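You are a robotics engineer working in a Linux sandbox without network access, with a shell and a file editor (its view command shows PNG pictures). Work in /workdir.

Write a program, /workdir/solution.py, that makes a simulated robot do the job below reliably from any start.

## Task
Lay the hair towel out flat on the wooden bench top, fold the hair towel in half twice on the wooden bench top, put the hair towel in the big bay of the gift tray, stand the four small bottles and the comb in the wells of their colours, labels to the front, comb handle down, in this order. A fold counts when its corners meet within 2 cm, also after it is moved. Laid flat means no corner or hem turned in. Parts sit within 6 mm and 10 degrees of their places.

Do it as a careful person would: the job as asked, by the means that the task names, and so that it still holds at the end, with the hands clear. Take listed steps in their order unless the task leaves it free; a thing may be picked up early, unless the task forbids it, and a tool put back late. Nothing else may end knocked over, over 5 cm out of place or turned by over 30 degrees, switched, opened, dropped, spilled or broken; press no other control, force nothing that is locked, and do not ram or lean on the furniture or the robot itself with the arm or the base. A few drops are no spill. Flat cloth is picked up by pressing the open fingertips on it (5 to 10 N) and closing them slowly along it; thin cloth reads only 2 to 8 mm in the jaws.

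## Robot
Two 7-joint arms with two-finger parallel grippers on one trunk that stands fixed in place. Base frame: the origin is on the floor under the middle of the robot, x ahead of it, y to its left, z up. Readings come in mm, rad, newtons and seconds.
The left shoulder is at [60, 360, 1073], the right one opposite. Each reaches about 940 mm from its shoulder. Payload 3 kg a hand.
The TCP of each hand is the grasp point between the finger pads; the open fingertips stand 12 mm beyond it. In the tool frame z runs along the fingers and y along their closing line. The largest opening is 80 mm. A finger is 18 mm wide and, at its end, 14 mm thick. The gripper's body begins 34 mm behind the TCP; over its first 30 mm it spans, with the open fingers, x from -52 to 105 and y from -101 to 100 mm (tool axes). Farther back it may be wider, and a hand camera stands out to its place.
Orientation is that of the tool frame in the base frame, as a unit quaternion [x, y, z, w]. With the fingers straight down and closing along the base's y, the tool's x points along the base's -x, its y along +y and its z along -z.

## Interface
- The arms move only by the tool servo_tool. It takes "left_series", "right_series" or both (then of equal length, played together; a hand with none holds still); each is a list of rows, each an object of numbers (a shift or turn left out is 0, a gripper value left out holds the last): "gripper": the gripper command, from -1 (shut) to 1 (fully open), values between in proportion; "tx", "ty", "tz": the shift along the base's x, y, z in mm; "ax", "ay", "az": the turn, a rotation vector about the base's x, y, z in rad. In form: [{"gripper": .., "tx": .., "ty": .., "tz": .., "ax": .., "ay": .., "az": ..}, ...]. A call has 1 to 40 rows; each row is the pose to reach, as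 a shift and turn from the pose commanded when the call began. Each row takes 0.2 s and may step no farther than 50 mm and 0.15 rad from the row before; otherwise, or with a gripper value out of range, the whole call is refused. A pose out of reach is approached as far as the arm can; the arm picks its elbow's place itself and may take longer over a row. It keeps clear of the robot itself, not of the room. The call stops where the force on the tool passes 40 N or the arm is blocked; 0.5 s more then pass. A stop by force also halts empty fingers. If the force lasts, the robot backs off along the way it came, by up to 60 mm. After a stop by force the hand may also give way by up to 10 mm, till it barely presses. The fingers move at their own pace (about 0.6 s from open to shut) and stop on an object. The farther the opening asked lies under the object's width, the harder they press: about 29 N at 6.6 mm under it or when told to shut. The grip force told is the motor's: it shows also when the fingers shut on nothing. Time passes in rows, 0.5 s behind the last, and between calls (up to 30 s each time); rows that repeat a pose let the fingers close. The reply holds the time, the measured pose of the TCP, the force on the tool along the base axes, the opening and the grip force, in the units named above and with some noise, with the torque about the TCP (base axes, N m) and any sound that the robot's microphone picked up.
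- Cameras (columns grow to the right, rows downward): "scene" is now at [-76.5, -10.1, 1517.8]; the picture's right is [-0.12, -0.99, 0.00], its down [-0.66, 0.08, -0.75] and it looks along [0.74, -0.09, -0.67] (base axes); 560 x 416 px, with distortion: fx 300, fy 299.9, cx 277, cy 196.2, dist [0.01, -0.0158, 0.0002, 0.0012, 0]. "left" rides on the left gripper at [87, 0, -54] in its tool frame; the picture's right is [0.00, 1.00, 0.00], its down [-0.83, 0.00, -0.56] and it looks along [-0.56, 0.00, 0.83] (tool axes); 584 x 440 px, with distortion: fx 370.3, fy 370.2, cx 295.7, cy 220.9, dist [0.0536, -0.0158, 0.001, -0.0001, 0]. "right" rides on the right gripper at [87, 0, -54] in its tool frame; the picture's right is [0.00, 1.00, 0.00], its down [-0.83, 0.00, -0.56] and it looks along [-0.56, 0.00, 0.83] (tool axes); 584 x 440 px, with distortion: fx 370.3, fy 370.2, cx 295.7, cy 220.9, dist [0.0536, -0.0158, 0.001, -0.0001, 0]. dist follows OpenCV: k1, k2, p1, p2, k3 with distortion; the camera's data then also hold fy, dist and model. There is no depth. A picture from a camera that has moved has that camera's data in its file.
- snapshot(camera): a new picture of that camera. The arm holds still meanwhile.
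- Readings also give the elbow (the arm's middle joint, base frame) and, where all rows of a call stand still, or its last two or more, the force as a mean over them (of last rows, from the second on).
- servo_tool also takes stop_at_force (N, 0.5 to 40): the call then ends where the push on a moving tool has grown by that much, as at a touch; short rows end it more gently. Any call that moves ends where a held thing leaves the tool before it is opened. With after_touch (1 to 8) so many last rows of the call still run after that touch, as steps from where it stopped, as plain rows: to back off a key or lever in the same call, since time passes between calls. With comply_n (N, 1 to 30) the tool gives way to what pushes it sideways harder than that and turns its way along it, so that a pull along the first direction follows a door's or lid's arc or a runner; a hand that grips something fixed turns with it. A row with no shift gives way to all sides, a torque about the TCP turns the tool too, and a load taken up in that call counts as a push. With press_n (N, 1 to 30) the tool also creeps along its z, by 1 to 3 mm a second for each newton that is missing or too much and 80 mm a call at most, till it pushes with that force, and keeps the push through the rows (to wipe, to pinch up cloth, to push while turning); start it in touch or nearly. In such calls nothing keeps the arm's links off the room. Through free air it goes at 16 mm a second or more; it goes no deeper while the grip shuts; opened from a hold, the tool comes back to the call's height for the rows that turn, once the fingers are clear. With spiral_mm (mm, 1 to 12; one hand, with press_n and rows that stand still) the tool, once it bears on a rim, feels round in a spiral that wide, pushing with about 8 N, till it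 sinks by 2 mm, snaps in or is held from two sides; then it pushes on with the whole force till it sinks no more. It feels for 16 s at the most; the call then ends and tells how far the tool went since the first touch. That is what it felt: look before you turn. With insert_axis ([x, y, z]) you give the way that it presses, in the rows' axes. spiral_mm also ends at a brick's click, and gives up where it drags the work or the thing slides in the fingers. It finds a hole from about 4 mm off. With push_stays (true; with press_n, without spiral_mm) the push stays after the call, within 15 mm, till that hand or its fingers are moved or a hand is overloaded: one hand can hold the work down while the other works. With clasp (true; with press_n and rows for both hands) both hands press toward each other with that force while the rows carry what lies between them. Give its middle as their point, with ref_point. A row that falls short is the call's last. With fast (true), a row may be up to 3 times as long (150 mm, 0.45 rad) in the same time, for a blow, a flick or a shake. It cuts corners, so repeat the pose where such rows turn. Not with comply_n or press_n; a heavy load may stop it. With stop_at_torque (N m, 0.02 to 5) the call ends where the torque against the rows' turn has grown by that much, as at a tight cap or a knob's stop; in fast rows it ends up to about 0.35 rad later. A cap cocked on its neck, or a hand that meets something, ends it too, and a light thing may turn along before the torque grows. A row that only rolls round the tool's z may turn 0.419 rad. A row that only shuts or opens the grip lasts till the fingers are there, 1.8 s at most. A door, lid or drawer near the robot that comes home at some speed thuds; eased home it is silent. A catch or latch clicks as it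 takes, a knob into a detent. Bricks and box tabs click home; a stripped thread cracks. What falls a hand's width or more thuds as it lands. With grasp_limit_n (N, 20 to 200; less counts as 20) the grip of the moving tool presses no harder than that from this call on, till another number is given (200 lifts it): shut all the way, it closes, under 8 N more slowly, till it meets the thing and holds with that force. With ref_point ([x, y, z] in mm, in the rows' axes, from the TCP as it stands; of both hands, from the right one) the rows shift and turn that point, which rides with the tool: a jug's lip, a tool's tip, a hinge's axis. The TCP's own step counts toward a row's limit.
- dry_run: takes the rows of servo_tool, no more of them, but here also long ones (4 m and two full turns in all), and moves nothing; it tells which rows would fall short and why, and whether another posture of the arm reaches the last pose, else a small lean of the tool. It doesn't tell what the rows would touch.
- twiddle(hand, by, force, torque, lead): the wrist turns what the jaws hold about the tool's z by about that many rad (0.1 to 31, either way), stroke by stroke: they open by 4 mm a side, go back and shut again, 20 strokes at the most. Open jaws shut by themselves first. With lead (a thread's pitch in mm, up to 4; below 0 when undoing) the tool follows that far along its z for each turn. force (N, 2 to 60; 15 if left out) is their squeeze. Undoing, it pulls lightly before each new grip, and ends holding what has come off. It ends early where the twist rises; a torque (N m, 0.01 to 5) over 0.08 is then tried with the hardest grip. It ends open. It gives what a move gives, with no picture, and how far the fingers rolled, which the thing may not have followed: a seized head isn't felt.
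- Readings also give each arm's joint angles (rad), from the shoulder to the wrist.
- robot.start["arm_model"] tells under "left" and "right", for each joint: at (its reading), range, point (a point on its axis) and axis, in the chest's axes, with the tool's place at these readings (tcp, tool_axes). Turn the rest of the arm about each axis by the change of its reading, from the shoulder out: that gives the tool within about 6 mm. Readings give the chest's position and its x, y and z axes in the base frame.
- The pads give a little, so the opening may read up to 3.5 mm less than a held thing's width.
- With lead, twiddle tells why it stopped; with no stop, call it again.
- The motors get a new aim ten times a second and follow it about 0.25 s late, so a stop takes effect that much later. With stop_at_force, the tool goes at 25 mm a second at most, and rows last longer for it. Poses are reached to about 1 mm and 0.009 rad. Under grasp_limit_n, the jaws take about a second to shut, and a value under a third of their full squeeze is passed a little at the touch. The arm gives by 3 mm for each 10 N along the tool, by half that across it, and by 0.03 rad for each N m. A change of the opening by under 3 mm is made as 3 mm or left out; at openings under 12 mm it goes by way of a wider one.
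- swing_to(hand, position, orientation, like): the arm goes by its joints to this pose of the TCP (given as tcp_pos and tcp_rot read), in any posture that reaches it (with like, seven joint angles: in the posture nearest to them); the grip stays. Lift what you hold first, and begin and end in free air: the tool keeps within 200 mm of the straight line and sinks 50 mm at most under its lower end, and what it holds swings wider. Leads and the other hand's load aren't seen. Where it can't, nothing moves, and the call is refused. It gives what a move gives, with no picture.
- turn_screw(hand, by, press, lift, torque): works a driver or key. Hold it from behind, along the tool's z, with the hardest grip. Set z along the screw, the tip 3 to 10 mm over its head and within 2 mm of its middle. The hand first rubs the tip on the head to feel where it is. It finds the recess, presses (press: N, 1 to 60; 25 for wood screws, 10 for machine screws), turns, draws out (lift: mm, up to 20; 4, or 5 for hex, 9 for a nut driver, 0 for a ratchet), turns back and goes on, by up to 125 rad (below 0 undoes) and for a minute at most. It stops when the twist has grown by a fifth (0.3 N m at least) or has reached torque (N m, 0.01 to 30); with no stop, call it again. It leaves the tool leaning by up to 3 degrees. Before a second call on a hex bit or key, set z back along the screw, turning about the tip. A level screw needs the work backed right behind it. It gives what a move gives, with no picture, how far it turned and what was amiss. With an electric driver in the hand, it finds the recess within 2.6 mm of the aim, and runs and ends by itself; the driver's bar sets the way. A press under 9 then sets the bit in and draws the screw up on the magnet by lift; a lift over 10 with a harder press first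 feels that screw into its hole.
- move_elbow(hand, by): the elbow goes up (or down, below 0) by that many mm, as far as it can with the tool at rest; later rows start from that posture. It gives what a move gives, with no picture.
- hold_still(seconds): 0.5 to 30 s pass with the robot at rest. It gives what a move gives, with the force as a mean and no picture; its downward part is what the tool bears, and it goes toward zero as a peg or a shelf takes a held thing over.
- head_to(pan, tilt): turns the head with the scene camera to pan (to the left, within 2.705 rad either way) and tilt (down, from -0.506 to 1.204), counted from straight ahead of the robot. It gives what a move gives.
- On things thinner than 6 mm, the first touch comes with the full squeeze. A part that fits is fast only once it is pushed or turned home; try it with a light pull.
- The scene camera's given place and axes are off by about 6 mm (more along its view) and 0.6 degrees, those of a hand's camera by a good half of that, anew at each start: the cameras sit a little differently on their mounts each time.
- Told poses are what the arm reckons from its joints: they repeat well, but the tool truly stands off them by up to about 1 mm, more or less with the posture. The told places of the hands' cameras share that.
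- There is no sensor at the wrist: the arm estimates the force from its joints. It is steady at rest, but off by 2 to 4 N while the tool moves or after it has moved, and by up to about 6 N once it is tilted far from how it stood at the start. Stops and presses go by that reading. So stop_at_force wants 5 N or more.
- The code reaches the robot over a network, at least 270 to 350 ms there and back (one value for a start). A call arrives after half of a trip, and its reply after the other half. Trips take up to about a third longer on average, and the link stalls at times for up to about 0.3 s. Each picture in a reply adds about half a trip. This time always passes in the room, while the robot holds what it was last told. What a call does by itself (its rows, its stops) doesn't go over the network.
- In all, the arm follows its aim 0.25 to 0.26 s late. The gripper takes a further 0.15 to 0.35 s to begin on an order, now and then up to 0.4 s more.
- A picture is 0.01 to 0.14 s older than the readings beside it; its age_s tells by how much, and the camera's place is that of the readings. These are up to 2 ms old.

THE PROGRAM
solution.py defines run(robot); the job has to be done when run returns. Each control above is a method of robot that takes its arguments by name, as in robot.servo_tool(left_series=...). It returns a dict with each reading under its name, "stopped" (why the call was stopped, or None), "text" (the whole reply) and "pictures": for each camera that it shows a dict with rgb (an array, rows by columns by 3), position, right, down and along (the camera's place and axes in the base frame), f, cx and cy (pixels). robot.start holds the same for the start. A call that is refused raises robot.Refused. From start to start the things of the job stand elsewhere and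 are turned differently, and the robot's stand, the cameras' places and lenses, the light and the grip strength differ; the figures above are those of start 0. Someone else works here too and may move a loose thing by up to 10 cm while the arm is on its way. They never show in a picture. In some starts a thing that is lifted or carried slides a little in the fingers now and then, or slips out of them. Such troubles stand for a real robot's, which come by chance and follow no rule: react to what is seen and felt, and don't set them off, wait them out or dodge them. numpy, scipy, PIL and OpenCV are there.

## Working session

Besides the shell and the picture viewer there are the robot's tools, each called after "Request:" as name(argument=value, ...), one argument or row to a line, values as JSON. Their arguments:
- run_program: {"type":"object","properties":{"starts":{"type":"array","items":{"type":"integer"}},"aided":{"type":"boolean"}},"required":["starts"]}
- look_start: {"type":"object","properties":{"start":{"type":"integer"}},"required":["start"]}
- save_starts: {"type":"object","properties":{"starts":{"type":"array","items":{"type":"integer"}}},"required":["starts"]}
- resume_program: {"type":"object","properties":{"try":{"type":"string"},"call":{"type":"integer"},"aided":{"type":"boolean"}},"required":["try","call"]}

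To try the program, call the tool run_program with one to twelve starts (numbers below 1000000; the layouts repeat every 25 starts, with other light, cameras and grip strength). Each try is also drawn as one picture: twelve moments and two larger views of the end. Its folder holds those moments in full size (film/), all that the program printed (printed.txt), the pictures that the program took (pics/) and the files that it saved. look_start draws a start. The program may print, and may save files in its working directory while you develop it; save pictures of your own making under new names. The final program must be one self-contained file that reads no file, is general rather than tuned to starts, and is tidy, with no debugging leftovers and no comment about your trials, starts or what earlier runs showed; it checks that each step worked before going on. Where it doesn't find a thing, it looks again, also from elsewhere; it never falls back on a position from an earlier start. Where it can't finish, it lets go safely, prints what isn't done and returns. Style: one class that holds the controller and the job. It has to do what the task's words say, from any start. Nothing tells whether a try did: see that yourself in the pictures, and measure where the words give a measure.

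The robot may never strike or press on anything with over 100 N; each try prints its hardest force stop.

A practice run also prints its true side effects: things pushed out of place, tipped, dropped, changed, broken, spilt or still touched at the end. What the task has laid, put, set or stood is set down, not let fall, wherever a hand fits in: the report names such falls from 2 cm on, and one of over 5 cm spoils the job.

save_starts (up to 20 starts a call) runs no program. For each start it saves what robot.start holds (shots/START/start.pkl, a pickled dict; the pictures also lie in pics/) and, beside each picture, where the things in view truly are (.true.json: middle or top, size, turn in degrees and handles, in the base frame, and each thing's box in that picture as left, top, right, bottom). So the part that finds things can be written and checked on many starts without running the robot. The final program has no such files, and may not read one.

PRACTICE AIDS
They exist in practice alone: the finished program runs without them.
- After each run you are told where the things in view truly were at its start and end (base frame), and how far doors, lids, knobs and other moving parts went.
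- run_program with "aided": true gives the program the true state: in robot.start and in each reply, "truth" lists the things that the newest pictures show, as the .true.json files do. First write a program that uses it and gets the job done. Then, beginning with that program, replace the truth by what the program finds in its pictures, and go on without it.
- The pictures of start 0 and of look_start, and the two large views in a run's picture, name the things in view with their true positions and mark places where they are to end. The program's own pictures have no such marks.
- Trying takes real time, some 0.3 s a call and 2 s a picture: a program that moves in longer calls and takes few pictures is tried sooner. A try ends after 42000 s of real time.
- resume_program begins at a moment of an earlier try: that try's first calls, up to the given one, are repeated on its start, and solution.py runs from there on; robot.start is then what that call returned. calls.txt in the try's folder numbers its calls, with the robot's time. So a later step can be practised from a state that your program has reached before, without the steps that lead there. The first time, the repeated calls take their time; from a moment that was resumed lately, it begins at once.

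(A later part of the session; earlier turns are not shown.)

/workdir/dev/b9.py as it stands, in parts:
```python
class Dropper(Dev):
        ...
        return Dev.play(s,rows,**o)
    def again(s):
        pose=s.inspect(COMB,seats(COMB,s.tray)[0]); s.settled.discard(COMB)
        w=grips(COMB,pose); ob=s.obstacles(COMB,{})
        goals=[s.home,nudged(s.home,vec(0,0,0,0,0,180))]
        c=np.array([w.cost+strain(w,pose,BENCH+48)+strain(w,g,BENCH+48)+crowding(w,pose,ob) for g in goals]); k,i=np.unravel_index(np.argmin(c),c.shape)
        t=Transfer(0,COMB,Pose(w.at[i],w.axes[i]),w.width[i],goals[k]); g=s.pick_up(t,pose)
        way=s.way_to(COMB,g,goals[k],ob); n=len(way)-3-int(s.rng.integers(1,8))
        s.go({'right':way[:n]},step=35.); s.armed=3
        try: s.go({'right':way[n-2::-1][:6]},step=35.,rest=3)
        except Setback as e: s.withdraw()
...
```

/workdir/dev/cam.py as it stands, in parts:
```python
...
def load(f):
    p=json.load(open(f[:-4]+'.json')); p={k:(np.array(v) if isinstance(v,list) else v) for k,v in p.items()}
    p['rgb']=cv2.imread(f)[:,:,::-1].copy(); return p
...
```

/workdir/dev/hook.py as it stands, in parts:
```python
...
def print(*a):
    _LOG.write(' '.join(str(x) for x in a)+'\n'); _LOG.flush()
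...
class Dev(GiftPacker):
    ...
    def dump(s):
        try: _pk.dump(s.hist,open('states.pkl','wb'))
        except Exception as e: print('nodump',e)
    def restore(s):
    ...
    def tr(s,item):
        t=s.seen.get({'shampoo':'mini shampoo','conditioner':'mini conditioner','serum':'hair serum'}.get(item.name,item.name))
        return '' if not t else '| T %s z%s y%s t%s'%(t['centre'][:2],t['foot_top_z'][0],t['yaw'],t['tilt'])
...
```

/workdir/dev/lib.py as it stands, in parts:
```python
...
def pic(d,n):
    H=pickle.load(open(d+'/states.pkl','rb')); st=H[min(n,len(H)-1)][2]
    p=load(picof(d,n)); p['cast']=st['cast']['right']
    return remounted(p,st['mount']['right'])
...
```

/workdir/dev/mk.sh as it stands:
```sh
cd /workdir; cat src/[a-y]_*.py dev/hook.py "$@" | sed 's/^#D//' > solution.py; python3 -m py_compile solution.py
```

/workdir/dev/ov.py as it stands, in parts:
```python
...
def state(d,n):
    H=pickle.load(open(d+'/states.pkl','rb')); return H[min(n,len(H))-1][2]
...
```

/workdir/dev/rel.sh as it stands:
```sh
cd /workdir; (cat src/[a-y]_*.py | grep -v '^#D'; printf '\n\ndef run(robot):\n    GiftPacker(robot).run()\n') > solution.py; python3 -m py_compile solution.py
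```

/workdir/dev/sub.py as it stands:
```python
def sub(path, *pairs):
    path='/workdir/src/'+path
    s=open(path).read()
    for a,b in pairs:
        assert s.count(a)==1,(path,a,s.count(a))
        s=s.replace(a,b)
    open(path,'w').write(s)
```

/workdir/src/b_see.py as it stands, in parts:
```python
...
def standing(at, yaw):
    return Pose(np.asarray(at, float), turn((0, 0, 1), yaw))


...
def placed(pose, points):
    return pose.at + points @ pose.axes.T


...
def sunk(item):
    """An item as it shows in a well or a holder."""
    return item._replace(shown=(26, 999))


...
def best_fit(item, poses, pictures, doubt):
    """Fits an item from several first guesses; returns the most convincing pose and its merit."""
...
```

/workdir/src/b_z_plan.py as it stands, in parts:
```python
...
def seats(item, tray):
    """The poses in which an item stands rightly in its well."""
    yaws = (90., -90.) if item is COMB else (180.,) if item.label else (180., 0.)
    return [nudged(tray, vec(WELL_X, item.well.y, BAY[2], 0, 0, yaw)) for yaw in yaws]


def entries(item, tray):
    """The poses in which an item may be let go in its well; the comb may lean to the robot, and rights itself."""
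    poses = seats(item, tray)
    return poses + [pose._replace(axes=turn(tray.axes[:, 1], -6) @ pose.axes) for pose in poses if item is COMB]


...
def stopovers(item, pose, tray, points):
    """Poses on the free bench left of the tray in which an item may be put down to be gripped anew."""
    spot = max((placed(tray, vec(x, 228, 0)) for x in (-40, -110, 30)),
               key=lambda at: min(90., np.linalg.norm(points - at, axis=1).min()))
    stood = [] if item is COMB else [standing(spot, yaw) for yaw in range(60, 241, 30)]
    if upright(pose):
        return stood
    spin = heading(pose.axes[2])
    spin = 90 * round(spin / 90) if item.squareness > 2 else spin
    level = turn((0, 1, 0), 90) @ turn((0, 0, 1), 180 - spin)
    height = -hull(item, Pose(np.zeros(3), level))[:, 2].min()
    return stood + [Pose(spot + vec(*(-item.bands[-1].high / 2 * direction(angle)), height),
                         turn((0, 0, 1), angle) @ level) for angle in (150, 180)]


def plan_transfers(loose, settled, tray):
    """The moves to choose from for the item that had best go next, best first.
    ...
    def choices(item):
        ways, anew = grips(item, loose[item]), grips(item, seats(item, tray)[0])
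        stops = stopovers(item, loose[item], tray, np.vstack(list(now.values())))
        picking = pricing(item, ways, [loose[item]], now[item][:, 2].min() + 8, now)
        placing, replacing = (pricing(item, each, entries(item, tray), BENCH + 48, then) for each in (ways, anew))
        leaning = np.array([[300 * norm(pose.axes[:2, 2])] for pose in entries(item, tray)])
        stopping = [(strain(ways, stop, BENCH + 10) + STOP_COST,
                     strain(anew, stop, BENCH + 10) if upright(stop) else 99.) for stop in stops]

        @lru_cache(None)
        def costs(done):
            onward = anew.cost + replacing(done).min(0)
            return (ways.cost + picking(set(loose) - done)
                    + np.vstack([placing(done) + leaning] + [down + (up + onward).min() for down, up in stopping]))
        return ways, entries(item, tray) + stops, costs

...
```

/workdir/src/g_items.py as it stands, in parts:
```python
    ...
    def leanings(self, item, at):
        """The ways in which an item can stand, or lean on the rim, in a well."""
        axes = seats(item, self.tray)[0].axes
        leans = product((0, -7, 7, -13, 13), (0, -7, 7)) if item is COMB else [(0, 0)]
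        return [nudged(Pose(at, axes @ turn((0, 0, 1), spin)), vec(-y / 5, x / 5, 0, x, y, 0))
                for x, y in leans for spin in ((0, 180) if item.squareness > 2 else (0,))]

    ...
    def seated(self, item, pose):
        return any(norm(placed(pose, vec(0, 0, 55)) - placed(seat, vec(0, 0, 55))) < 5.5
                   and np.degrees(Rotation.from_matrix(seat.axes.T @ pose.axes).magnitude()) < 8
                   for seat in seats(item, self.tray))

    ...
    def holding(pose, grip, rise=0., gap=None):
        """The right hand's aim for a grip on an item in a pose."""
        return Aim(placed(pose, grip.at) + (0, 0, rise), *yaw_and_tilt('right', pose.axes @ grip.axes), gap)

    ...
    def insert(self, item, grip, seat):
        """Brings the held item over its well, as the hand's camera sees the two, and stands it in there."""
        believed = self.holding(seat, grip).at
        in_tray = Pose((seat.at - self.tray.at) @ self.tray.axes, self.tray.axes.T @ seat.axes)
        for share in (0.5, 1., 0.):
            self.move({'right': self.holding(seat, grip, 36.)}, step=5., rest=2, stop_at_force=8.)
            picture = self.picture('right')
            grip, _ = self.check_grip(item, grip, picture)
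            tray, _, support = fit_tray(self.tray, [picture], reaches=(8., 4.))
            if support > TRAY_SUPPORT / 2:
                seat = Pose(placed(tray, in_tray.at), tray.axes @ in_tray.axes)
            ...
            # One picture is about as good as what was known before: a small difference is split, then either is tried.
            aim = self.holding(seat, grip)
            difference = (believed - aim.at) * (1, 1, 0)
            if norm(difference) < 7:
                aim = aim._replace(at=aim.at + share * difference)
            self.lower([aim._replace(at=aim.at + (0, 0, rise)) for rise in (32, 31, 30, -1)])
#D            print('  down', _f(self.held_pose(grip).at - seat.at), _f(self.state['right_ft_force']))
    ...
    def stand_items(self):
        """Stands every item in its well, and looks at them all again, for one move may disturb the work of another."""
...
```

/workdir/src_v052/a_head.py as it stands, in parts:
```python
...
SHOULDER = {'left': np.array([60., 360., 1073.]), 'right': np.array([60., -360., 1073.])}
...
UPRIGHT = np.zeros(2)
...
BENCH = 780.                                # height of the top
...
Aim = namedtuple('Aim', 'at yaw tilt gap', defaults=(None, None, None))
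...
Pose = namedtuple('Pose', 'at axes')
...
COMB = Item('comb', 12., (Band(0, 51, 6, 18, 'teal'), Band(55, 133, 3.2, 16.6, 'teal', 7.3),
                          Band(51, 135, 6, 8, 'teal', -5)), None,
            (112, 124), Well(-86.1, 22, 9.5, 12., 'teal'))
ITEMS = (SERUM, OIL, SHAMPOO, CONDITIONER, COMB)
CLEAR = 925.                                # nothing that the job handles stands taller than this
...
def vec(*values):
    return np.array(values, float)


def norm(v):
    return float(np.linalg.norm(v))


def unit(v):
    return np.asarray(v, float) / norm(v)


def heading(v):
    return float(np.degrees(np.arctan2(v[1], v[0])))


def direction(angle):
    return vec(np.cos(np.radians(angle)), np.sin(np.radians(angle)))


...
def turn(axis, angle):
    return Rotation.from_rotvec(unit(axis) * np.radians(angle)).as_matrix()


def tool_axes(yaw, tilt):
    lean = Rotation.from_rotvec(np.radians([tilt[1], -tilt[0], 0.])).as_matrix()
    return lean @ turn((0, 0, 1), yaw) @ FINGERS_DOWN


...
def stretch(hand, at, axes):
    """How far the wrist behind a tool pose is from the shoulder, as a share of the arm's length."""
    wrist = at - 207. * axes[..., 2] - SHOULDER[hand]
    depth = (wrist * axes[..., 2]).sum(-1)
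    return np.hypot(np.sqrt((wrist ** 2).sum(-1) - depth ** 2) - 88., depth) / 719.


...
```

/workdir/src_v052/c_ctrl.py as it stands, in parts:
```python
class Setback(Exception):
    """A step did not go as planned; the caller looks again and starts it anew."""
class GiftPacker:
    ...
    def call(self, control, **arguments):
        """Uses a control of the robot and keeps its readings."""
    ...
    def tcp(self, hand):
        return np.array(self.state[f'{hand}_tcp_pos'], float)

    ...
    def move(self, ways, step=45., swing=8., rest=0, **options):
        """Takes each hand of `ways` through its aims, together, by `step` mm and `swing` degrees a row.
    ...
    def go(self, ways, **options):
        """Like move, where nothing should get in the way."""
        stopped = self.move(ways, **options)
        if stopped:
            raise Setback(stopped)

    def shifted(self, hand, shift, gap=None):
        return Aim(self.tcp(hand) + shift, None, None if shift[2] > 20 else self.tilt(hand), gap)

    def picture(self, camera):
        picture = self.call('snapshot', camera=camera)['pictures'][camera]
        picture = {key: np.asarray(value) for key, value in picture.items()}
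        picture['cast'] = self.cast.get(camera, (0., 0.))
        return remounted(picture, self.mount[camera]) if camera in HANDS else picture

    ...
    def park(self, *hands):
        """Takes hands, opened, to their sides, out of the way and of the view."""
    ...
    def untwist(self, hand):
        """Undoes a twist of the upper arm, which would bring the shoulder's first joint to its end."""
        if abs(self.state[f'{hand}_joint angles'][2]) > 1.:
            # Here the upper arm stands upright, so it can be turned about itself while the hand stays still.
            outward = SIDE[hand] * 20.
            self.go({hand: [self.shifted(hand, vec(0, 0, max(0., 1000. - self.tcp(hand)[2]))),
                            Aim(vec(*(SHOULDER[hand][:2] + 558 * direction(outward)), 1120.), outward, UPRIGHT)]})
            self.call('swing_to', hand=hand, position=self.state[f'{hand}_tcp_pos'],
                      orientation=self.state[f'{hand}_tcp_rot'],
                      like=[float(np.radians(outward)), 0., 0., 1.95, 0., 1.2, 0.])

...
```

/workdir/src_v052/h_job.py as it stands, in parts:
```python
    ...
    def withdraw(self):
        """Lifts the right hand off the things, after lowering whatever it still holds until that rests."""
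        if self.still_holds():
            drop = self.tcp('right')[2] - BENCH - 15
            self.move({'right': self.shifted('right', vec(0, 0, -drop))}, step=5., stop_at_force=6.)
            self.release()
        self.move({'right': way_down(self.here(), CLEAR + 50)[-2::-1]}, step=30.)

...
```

```bash
cd /workdir && cat > /tmp/e.py <<'E'
exec(open('dev/sub.py').read())
sub('b_z_plan.py',
("""    return stood + [Pose(spot + vec(*(-item.bands[-1].high / 2 * direction(angle)), height),
                         turn((0, 0, 1), angle) @ level) for angle in (150, 180)]""",
"""    # Lying aslant, it is gripped with the fingers leaning across the forearm's line; along it the wrist may flip.
    return stood + [Pose(spot + vec(*(-item.bands[-1].high / 2 * direction(135)), height), turn((0, 0, 1), 135) @ level)]"""),
("stops = stopovers(item, loose[item], tray, np.vstack(list(now.values())))",
 "stops = stopovers(item, loose[item], tray, np.vstack([fixed] + [now[other] for other in now if other is not item]))"),
)
sub('c_ctrl.py',
('''        """Undoes a twist of the upper arm, which would bring the shoulder's first joint to its end."""
        if abs(self.state[f'{hand}_joint angles'][2]) > 1.:
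''','''        """Undoes a twist of the upper arm or a flip of the wrist, either of which would bring a joint to its end."""
        joints = self.state[f'{hand}_joint angles']
        if abs(joints[2]) > 1. or abs(joints[4]) > 2.:
'''),
("""            self.go({hand: [self.shifted(hand, vec(0, 0, max(0., 1000. - self.tcp(hand)[2]))),
                            Aim(vec(*(SHOULDER[hand][:2] + 558 * direction(outward)), 1120.), outward, UPRIGHT)]})
            self.call('swing_to', hand=hand, position=self.state[f'{hand}_tcp_pos'],
                      orientation=self.state[f'{hand}_tcp_rot'],
""","""            aim = Aim(vec(*(SHOULDER[hand][:2] + 558 * direction(outward)), 1120.), outward, UPRIGHT)
            stopped = self.move({hand: [self.shifted(hand, vec(0, 0, max(0., 1000. - self.tcp(hand)[2]))), aim]})
            if stopped and self.tcp(hand)[2] < CLEAR + 40:
                raise Setback(stopped)
            self.call('swing_to', hand=hand, position=aim.at.tolist(),
                      orientation=Rotation.from_matrix(tool_axes(aim.yaw, aim.tilt)).as_quat().tolist(),
"""))
sub('g_items.py',
("""        leans = product((0, -7, 7, -13, 13), (0, -7, 7)) if item is COMB else [(0, 0)]
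""","""        leans = product(np.linspace(-13, 13, 9), np.linspace(-7, 7, 5)) if item is COMB else [(0, 0)]
"""),
("""        axes = seats(item, self.tray)[0].axes
""","""        seat = seats(item, self.tray)[0]
        at, axes = seat.at if item is COMB and norm(at - seat.at) < 12 else at, seat.axes
"""),
("for share in (0.5, 1., 0.):","for share, aside in ((0.5, 0), (1, 0), (0, 0), (0.5, 4), (0.5, -4)):"),
("""            aim = self.holding(seat, grip)
            difference = (believed - aim.at) * (1, 1, 0)
            if norm(difference) < 7:
                aim = aim._replace(at=aim.at + share * difference)
""","""            # It tells least along the line of sight, so that is tried last.
            aim = self.holding(seat, grip)
            difference, sight = (believed - aim.at) * (1, 1, 0), unit((seat.at - picture['position']) * (1, 1, 0))
            aim = aim._replace(at=aim.at + share * difference * (norm(difference) < 7) + aside * sight)
"""))
E
python3 /tmp/e.py; cat > /tmp/p.py <<'E'
exec(open('dev/lib.py').read())
import time
d='runs/053_start645'
H=pickle.load(open(d+'/states.pkl','rb'))
calls=[l.split() for l in open(d+'/calls.txt') if l[0].isdigit()]
sn=[int(c[0]) for c in calls if 'snapshot' in c and 272<int(c[0])<380]
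print(sn)
class J(GiftPacker):
    def __init__(s): pass
j=J()
for a,b in zip(sn[:-1],sn[1:]):
    if b-a!=2: continue
    j.tray=Pose(*H[a][2]['tray']); P=[pic(d,a),pic(d,b)]
    seat=seats(COMB,j.tray)[0]
    tg=[p['position']+260*p['along'] for p in P]
    if max(norm((t-seat.at)[:2]) for t in tg)>16: continue
    t0=time.time(); p,m=best_fit(sunk(COMB),j.leanings(COMB,seat.at),P,(4,4,0,3,3,8))
    print(a,p.at,p.axes[:,2]*57.3,round(heading(p.axes[:,0])),round(m,2),j.seated(COMB,p),round(time.time()-t0,1))
E
python3 /tmp/p.py
```

```text
[275, 277, 279, 281, 283, 285, 287, 289, 291, 293, 295, 297, 299, 301, 303, 305, 307, 309, 311, 313, 315, 317, 319, 321, 323, 325, 327, 329, 331, 333, 335, 337, 339, 341, 343, 345, 347, 349, 351, 353, 355, 357, 359, 361, 363, 365, 367, 369, 371, 373, 375, 377, 379]
275 [ 833.1 -327.8  784. ] [-0.5  2.9 57.2] 90 0.48 True 2.0
283 [ 832.1 -328.2  784. ] [ 0.4  3.  57.2] 89 0.51 True 2.0
285 [ 828.2 -328.3  783.4] [-0.9  3.  57.2] -98 0.44 False 1.9
287 [ 832.4 -328.1  784. ] [ 0.2  3.  57.2] 89 0.49 True 1.9
311 [ 831.5 -329.5  784.1] [ 0.7  3.6 57.2] 89 0.47 True 2.0
313 [ 829.4 -328.1  783.6] [-0.6  2.9 57.2] -90 0.4 True 2.0
315 [ 832.1 -328.4  784. ] [ 0.3  3.1 57.2] 89 0.51 True 1.9
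339 [ 833.8 -328.   784. ] [-0.7  3.  57.2] 90 0.48 True 1.9
341 [ 829.1 -328.5  783.5] [-1.9  3.3 57.2] -98 0.45 False 1.9
343 [ 832.2 -328.9  784.1] [ 0.3  3.4 57.2] 89 0.47 True 1.8
375 [ 832.7 -328.4  784. ] [ 0.1  3.2 57.2] 89 0.48 True 1.9
```

```bash
cd /workdir && cat > dev/b10.py <<'E'
def run(robot):
    j=Dev(robot); assert j.restore()
    j.settled=set(ITEMS[:4])
    try: j.stand_items(); print('END',j.n,[i.name for i in ITEMS if i not in j.settled],j.tr(COMB))
    finally: j.dump()
    j.park('right')
E
python3 - <<'E'
exec(open('dev/sub.py').read())
sub('b_z_plan.py',("""    return stood + [Pose(spot + vec(*(-item.bands[-1].high / 2 * direction(135)), height), turn((0, 0, 1), 135) @ level)]""",
"""    aslant = turn((0, 0, 1), 135) @ level
    return stood + [Pose(spot + (0, 0, height) - aslant[:, 2] * item.bands[-1].high / 2, aslant)]"""))
E
sh dev/rel.sh; python3 dev/lint.py | head; sh dev/mk.sh dev/b10.py
```

```text
undefined top gap
undefined top on
nodoc guesses
nodoc choices
nodoc way_by
nodoc __init__
set()
```

Request:
resume_program(
  try="053_start650",
  call=230,
  aided=true,
)

```text
start 650: the program ran to its end; ended at 636 s after 74 calls; force stops 0; side effects: none; picture: runs/054_start650/film.png
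truly, at the start (base frame, mm): hair towel middle [697.0, -17.0, 808.0], its own corners [[811.0, -5.0, 783.0], [679.0, -41.0, 783.0], [643.0, 95.0, 783.0], [702.0, -101.0, 783.0]], 21% lying open; wooden bench top top [770.0, -250.0, 780.0], turned -90.0 degrees; big bay of the gift tray top [667.0, -340.0, 784.0], turned -90.0 degrees; mini shampoo middle [574.0, -681.0, 833.0], turned 14.0 degrees; mini conditioner middle [628.0, -595.0, 841.0], turned -105.0 degrees; hair oil middle [719.0, -581.0, 821.0], turned 129.0 degrees; hair serum middle [568.0, -615.0, 833.0], turned -90.0 degrees; comb middle [568.0, -559.0, 855.0], turned -90.0 degrees
truly, at the end (base frame, mm): hair towel middle [697.0, -17.0, 808.0], its own corners [[811.0, -5.0, 783.0], [679.0, -41.0, 783.0], [643.0, 95.0, 783.0], [702.0, -100.0, 783.0]], 21% lying open; wooden bench top top [770.0, -250.0, 780.0], turned -90.0 degrees; big bay of the gift tray top [667.0, -339.0, 784.0], turned -90.0 degrees; mini shampoo middle [833.0, -262.0, 837.0], turned -89.0 degrees; mini conditioner middle [833.0, -311.0, 837.0], turned -90.0 degrees; hair oil middle [833.0, -355.0, 825.0], turned 180.0 degrees; hair serum middle [833.0, -390.0, 829.0], turned -180.0 degrees; comb middle [825.0, -425.0, 851.0], turned 180.0 degrees; kit board middle [600.0, -555.0, 795.0], turned -90.0 degrees
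truly, parts that move: flip lid turns from 0 (shut) to 165 (open) degrees: 0 at the start, 0 to 0 on the way, 0 at the end; flip lid turns from 0 (shut) to 165 (open) degrees: 0 at the start, 0 to 0 on the way, 0 at the end; flip lid turns from 0 (shut) to 165 (open) degrees: 0 at the start, 0 to 0 on the way, 0 at the end; flip lid turns from 0 (shut) to 165 (open) degrees: 0 at the start, 0 to 0 on the way, 0 at the end
```

```bash
cd /workdir && cut -c1-240 runs/054_start650/log.txt
```

```text
restored /workdir/runs/053_start650/states.pkl 230
   #231 right hand out of reach, approached as far as the arm can: row 1 (row 1: joint 5, 6 at its end (1 is at the shoulder); short by 5.0 mm and 0.14 rad)
   #232 right hand out of reach, approached as far as the arm can: row 1 (row 1: joint 5, 6 at its end (1 is at the shoulder); short by 16.0 mm and 0.122 rad)
   #233 swing t: 492.0 left_tcp_pos: [399.9, 519.6, 1119.7] left_tcp_rot: [0.0, 1.0, 0.002, 0.001] left_ft_force: [-0.8, 0.9, -2.1] left_torque: [0.15, -0.15, 0.02] left_width: 80.0 left_grip_force: 0.0 left_joint 
  search comb [741.1, -457.2, 813.7] [1.0, 0.2, 0.0] 99.45 0.06
  hunt comb [748.7, -459.1, 817.0] [1.0, 0.3, -0.0] 0.06
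  hunt comb [830.2, -420.2, 783.8] [-0.2, -0.2, 1.0] 0.05
  hunt comb [732.4, -111.7, 782.3] [-1.0, 0.1, 0.0] 0.63
  inspect comb [731.7, -112.9, 783.9] [-57.2, 3.1, 0.4] 177.72 0.70 0.00 0.00 | T [665.0, -113.0] z780.0 y-93.0 t90
  inspect comb [731.8, -112.8, 783.9] [-57.2, 3.1, 0.3] 176.06 0.70 0.00 0.00 | T [665.0, -113.0] z780.0 y-93.0 t90
PLAN comb 94.33 24.60 [-11.3, 3.3, 112.1] [[619.8, -110.0, 795.9] 176.88 [37.1, -2.0] None] [[819.0, -435.5, 895.1] 92.96 [4.2, 52.6] None]
  hover comb [-1.3, -0.2, 0.0] 0.54 1.00 | T [665.0, -113.0] z780.0 y-93.0 t90
  shut 24.10 24.60 23.90 [0.2, -0.3, -0.4]
  held comb [-0.1, -1.2, -0.9] [0.0, 0.5, 0.1] 0.47 slid [0.2, -1.3, -2.6] [0.0, 0.6, -0.1] 0.48 [731.7, -112.3, 833.8] 24.10 | T [665.0, -113.0] z830.0 y-93.0 t90
  held comb [-0.4, -0.4, -1.5] [0.1, 0.6, -0.1] 0.49 slid [-0.7, -0.0, -2.2] [0.2, 0.5, 0.1] 0.47 [772.4, -205.0, 839.1] 24.10 | T [708.0, -193.0] z830.0 y-109.0 t77
   #262 twist right servo_tool [-0.778, 1.265, 1.023, 0.974, -0.047, 1.328, -1.834] [819.4, -435.0, 943.1] [333.0, -530.1, 1127.0]
  held comb [-0.7, -0.2, -0.1] [0.5, 0.9, 0.0] 0.42 slid [-0.2, -0.0, -3.9] [0.5, 0.4, 0.0] 0.26 [833.6, -424.6, 819.8] 24.10 | T [823.0, -423.0] z817.0 y-180.0 t5
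  tray [833.5, -422.7, 784.0] 0.53
   #265 stopped stopped in row 9 (right hand): the force on the tool changed by as much as was asked; the commanded pose now l
  down [0.6, -0.1, 25.4] [-0.80 -1.00 2.10]
  held comb [0.3, -0.6, 0.0] [0.0, 0.4, -0.0] 0.41 slid [0.8, -0.5, -4.8] [0.0, -0.8, -0.0] 0.26 [832.7, -422.9, 819.5] 24.10 | T [823.0, -422.0] z817.0 y180.0 t6
  tray [833.7, -421.9, 784.0] 0.52
   #268 stopped stopped in row 9 (right hand): the force on the tool changed by as much as was asked; the commanded pose now l
  down [0.9, -1.0, 25.1] [-1.40 -3.00 -0.80]
  held comb [-0.2, -0.5, -0.0] [-0.1, 0.0, -0.0] 0.42 slid [1.8, -0.7, -19.3] [0.0, -0.6, -0.0] 0.25 [834.0, -420.5, 820.0] 24.10 | T [823.0, -421.0] z817.0 y-180.0 t6
  tray [833.7, -421.9, 784.0] 0.57
   #271 stopped stopped in row 9 (right hand): the force on the tool changed by as much as was asked; the commanded pose now l
  down [0.4, 0.5, 25.2] [-0.20 -0.50 1.20]
  held comb [0.1, -0.1, 0.0] [0.0, 0.2, -0.0] 0.43 slid [1.9, -0.9, -19.6] [0.1, -0.5, 0.0] 0.26 [833.4, -423.4, 820.0] 24.10 | T [823.0, -422.0] z817.0 y-180.0 t6
  tray [833.8, -422.1, 784.0] 0.55
   #274 stopped stopped in row 10 (right hand): the force on the tool changed by as much as was asked; the commanded pose now 
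  down [0.3, 4.4, 25.2] [-1.40 -2.00 0.20]
  held comb [-0.2, -0.2, -0.0] [0.0, 0.0, 0.0] 0.44 slid [1.7, -0.4, -19.3] [0.1, -0.6, 0.0] 0.25 [834.7, -421.9, 819.8] 24.10 | T [824.0, -422.0] z817.0 y-180.0 t6
  tray [833.6, -421.5, 784.0] 0.54
   #277 stopped stopped in row 18 (right hand): the force on the tool changed by as much as was asked; the commanded pose now 
   #277 twist right servo_tool [-0.768, 1.328, 0.993, 0.958, -0.028, 1.304, -1.897] [817.9, -438.8, 899.3] [335.9, -530.9, 1104.8]
  down [-0.0, -4.7, 5.0] [-2.00 -0.70 1.20]
#278 t590 transfer  -> None | w 80.0 37.1 | 
   #279 twist right servo_tool [-0.789, 1.223, 1.025, 0.974, 0.005, 1.36, -1.829] [817.3, -438.4, 975.2] [330.1, -532.0, 1140.0]
   #280 twist right servo_tool [-0.613, 0.681, 0.592, 1.407, -0.325, 1.108, -0.789] [777.4, -476.1, 995.4] [292.9, -467.0, 1275.0]
  inspect comb [836.7, -425.5, 784.0] [-5.8, 0.4, 57.0] 90.98 0.49 0.00 0.00 | T [825.0, -425.0] z783.0 y180.0 t5
  inspect comb [836.8, -425.6, 784.0] [-6.0, 0.4, 57.0] 91.28 0.47 0.00 0.00 | T [825.0, -425.0] z783.0 y180.0 t5
  inspect serum [834.7, -390.5, 784.0] [-1.3, 0.3, 57.3] -179.88 0.57 11.27 0.11 | T [833.0, -390.0] z784.0 y-180.0 t0
  inspect hair oil [835.8, -355.8, 784.0] [-2.1, 0.6, 57.3] 178.14 0.46 19.36 -1.86 | T [833.0, -355.0] z784.0 y180.0 t0
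  inspect conditioner [835.1, -309.8, 783.5] [-1.0, -0.7, 57.3] -178.65 0.69 0.00 0.00 | T [833.0, -311.0] z784.0 y-90.0 t0
  inspect shampoo [834.4, -260.9, 783.2] [-0.6, -0.6, 57.3] -178.22 0.54 0.00 0.00 | T [833.0, -262.0] z784.0 y-89.0 t0
END 303 [] | T [825.0, -425.0] z783.0 y180.0 t5
```

```bash
cd /workdir && python3 - <<'E'
exec(open('dev/sub.py').read())
sub('b_z_plan.py',("""    return poses + [pose._replace(axes=turn(tray.axes[:, 1], -6) @ pose.axes) for pose in poses if item is COMB]""",
"""    return poses + [pose._replace(axes=turn(tray.axes[:, 1], -lean) @ pose.axes)
                    for pose in poses for lean in (4, 7) if item is COMB]"""),
("""the comb may lean to the robot, and rights itself.""","""for the sake of reach the comb may lean a little."""),
("300 * norm(pose.axes[:2, 2])","400 * norm(pose.axes[:2, 2])"))
s=open('dev/b9.py').read()
s=s.replace("    def again(s):","    def withdraw(s):\n        s.armed=None; Dev.withdraw(s)\n    def again(s):")
open('dev/b9.py','w').write(s)
E
cat > /tmp/p.py <<'E'
exec(open('dev/lib.py').read())
for y0 in (-50,-150,-200,-250):
  for yaw in (0.,-2,2):
    tray=standing((705,y0-90,BENCH),yaw)
    p=Pose(vec(700,y0-300,783.),turn((0,0,1),10)@turn((0,1,0),90))
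    p=plan_transfers({COMB:p},set(ITEMS[:4]),tray)[0].goal
    t=plan_transfers({COMB:p},set(ITEMS[:4]),tray)[0]
    ax=t.goal.axes@t.grip.axes
    print(y0,yaw,p.at,round(t.cost),t.goal.at,t.goal.axes[:,2]*57.3,stretch('right',placed(t.goal,t.grip.at),ax).round(3))
E
python3 /tmp/p.py; sh dev/mk.sh dev/b9.py
```

```text
-50 0.0 [712.7  40.3 783. ] 58 [ 833.8 -226.1  784. ] [ 0.   0.  57.3] 0.953
-50 -2 [720.7  41.5 783. ] 58 [ 830.7 -230.5  784. ] [ 0.   0.  57.3] 0.941
-50 2 [704.8  38.7 783. ] 60 [ 836.7 -221.6  784. ] [ 0.   0.  57.3] 0.965
-150 0.0 [712.7 -59.7 783. ] 62 [ 833.8 -326.1  784. ] [ 0.   0.  57.3] 0.97
-150 -2 [720.7 -58.5 783. ] 58 [ 830.7 -330.5  784. ] [ 0.   0.  57.3] 0.959
-150 2 [704.8 -61.3 783. ] 67 [ 836.7 -321.6  784. ] [ 0.   0.  57.3] 0.982
-200 0.0 [ 712.7 -109.7  783. ] 69 [ 833.8 -376.1  784. ] [ 0.   0.  57.3] 0.986
-200 -2 [ 720.7 -108.5  783. ] 64 [ 830.7 -380.5  784. ] [ 0.   0.  57.3] 0.975
-200 2 [ 704.8 -111.3  783. ] 92 [ 836.7 -371.6  784. ] [-4.  -0.1 57.2] 0.974
-250 0.0 [ 712.7 -159.7  783. ] 95 [ 833.8 -426.1  784. ] [-4.   0.  57.2] 0.983
-250 -2 [ 720.7 -158.5  783. ] 91 [ 830.7 -430.5  784. ] [-4.   0.1 57.2] 0.972
-250 2 [ 704.8 -161.3  783. ] 114 [ 836.7 -421.6  784. ] [-7.  -0.2 56.9] 0.977
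```

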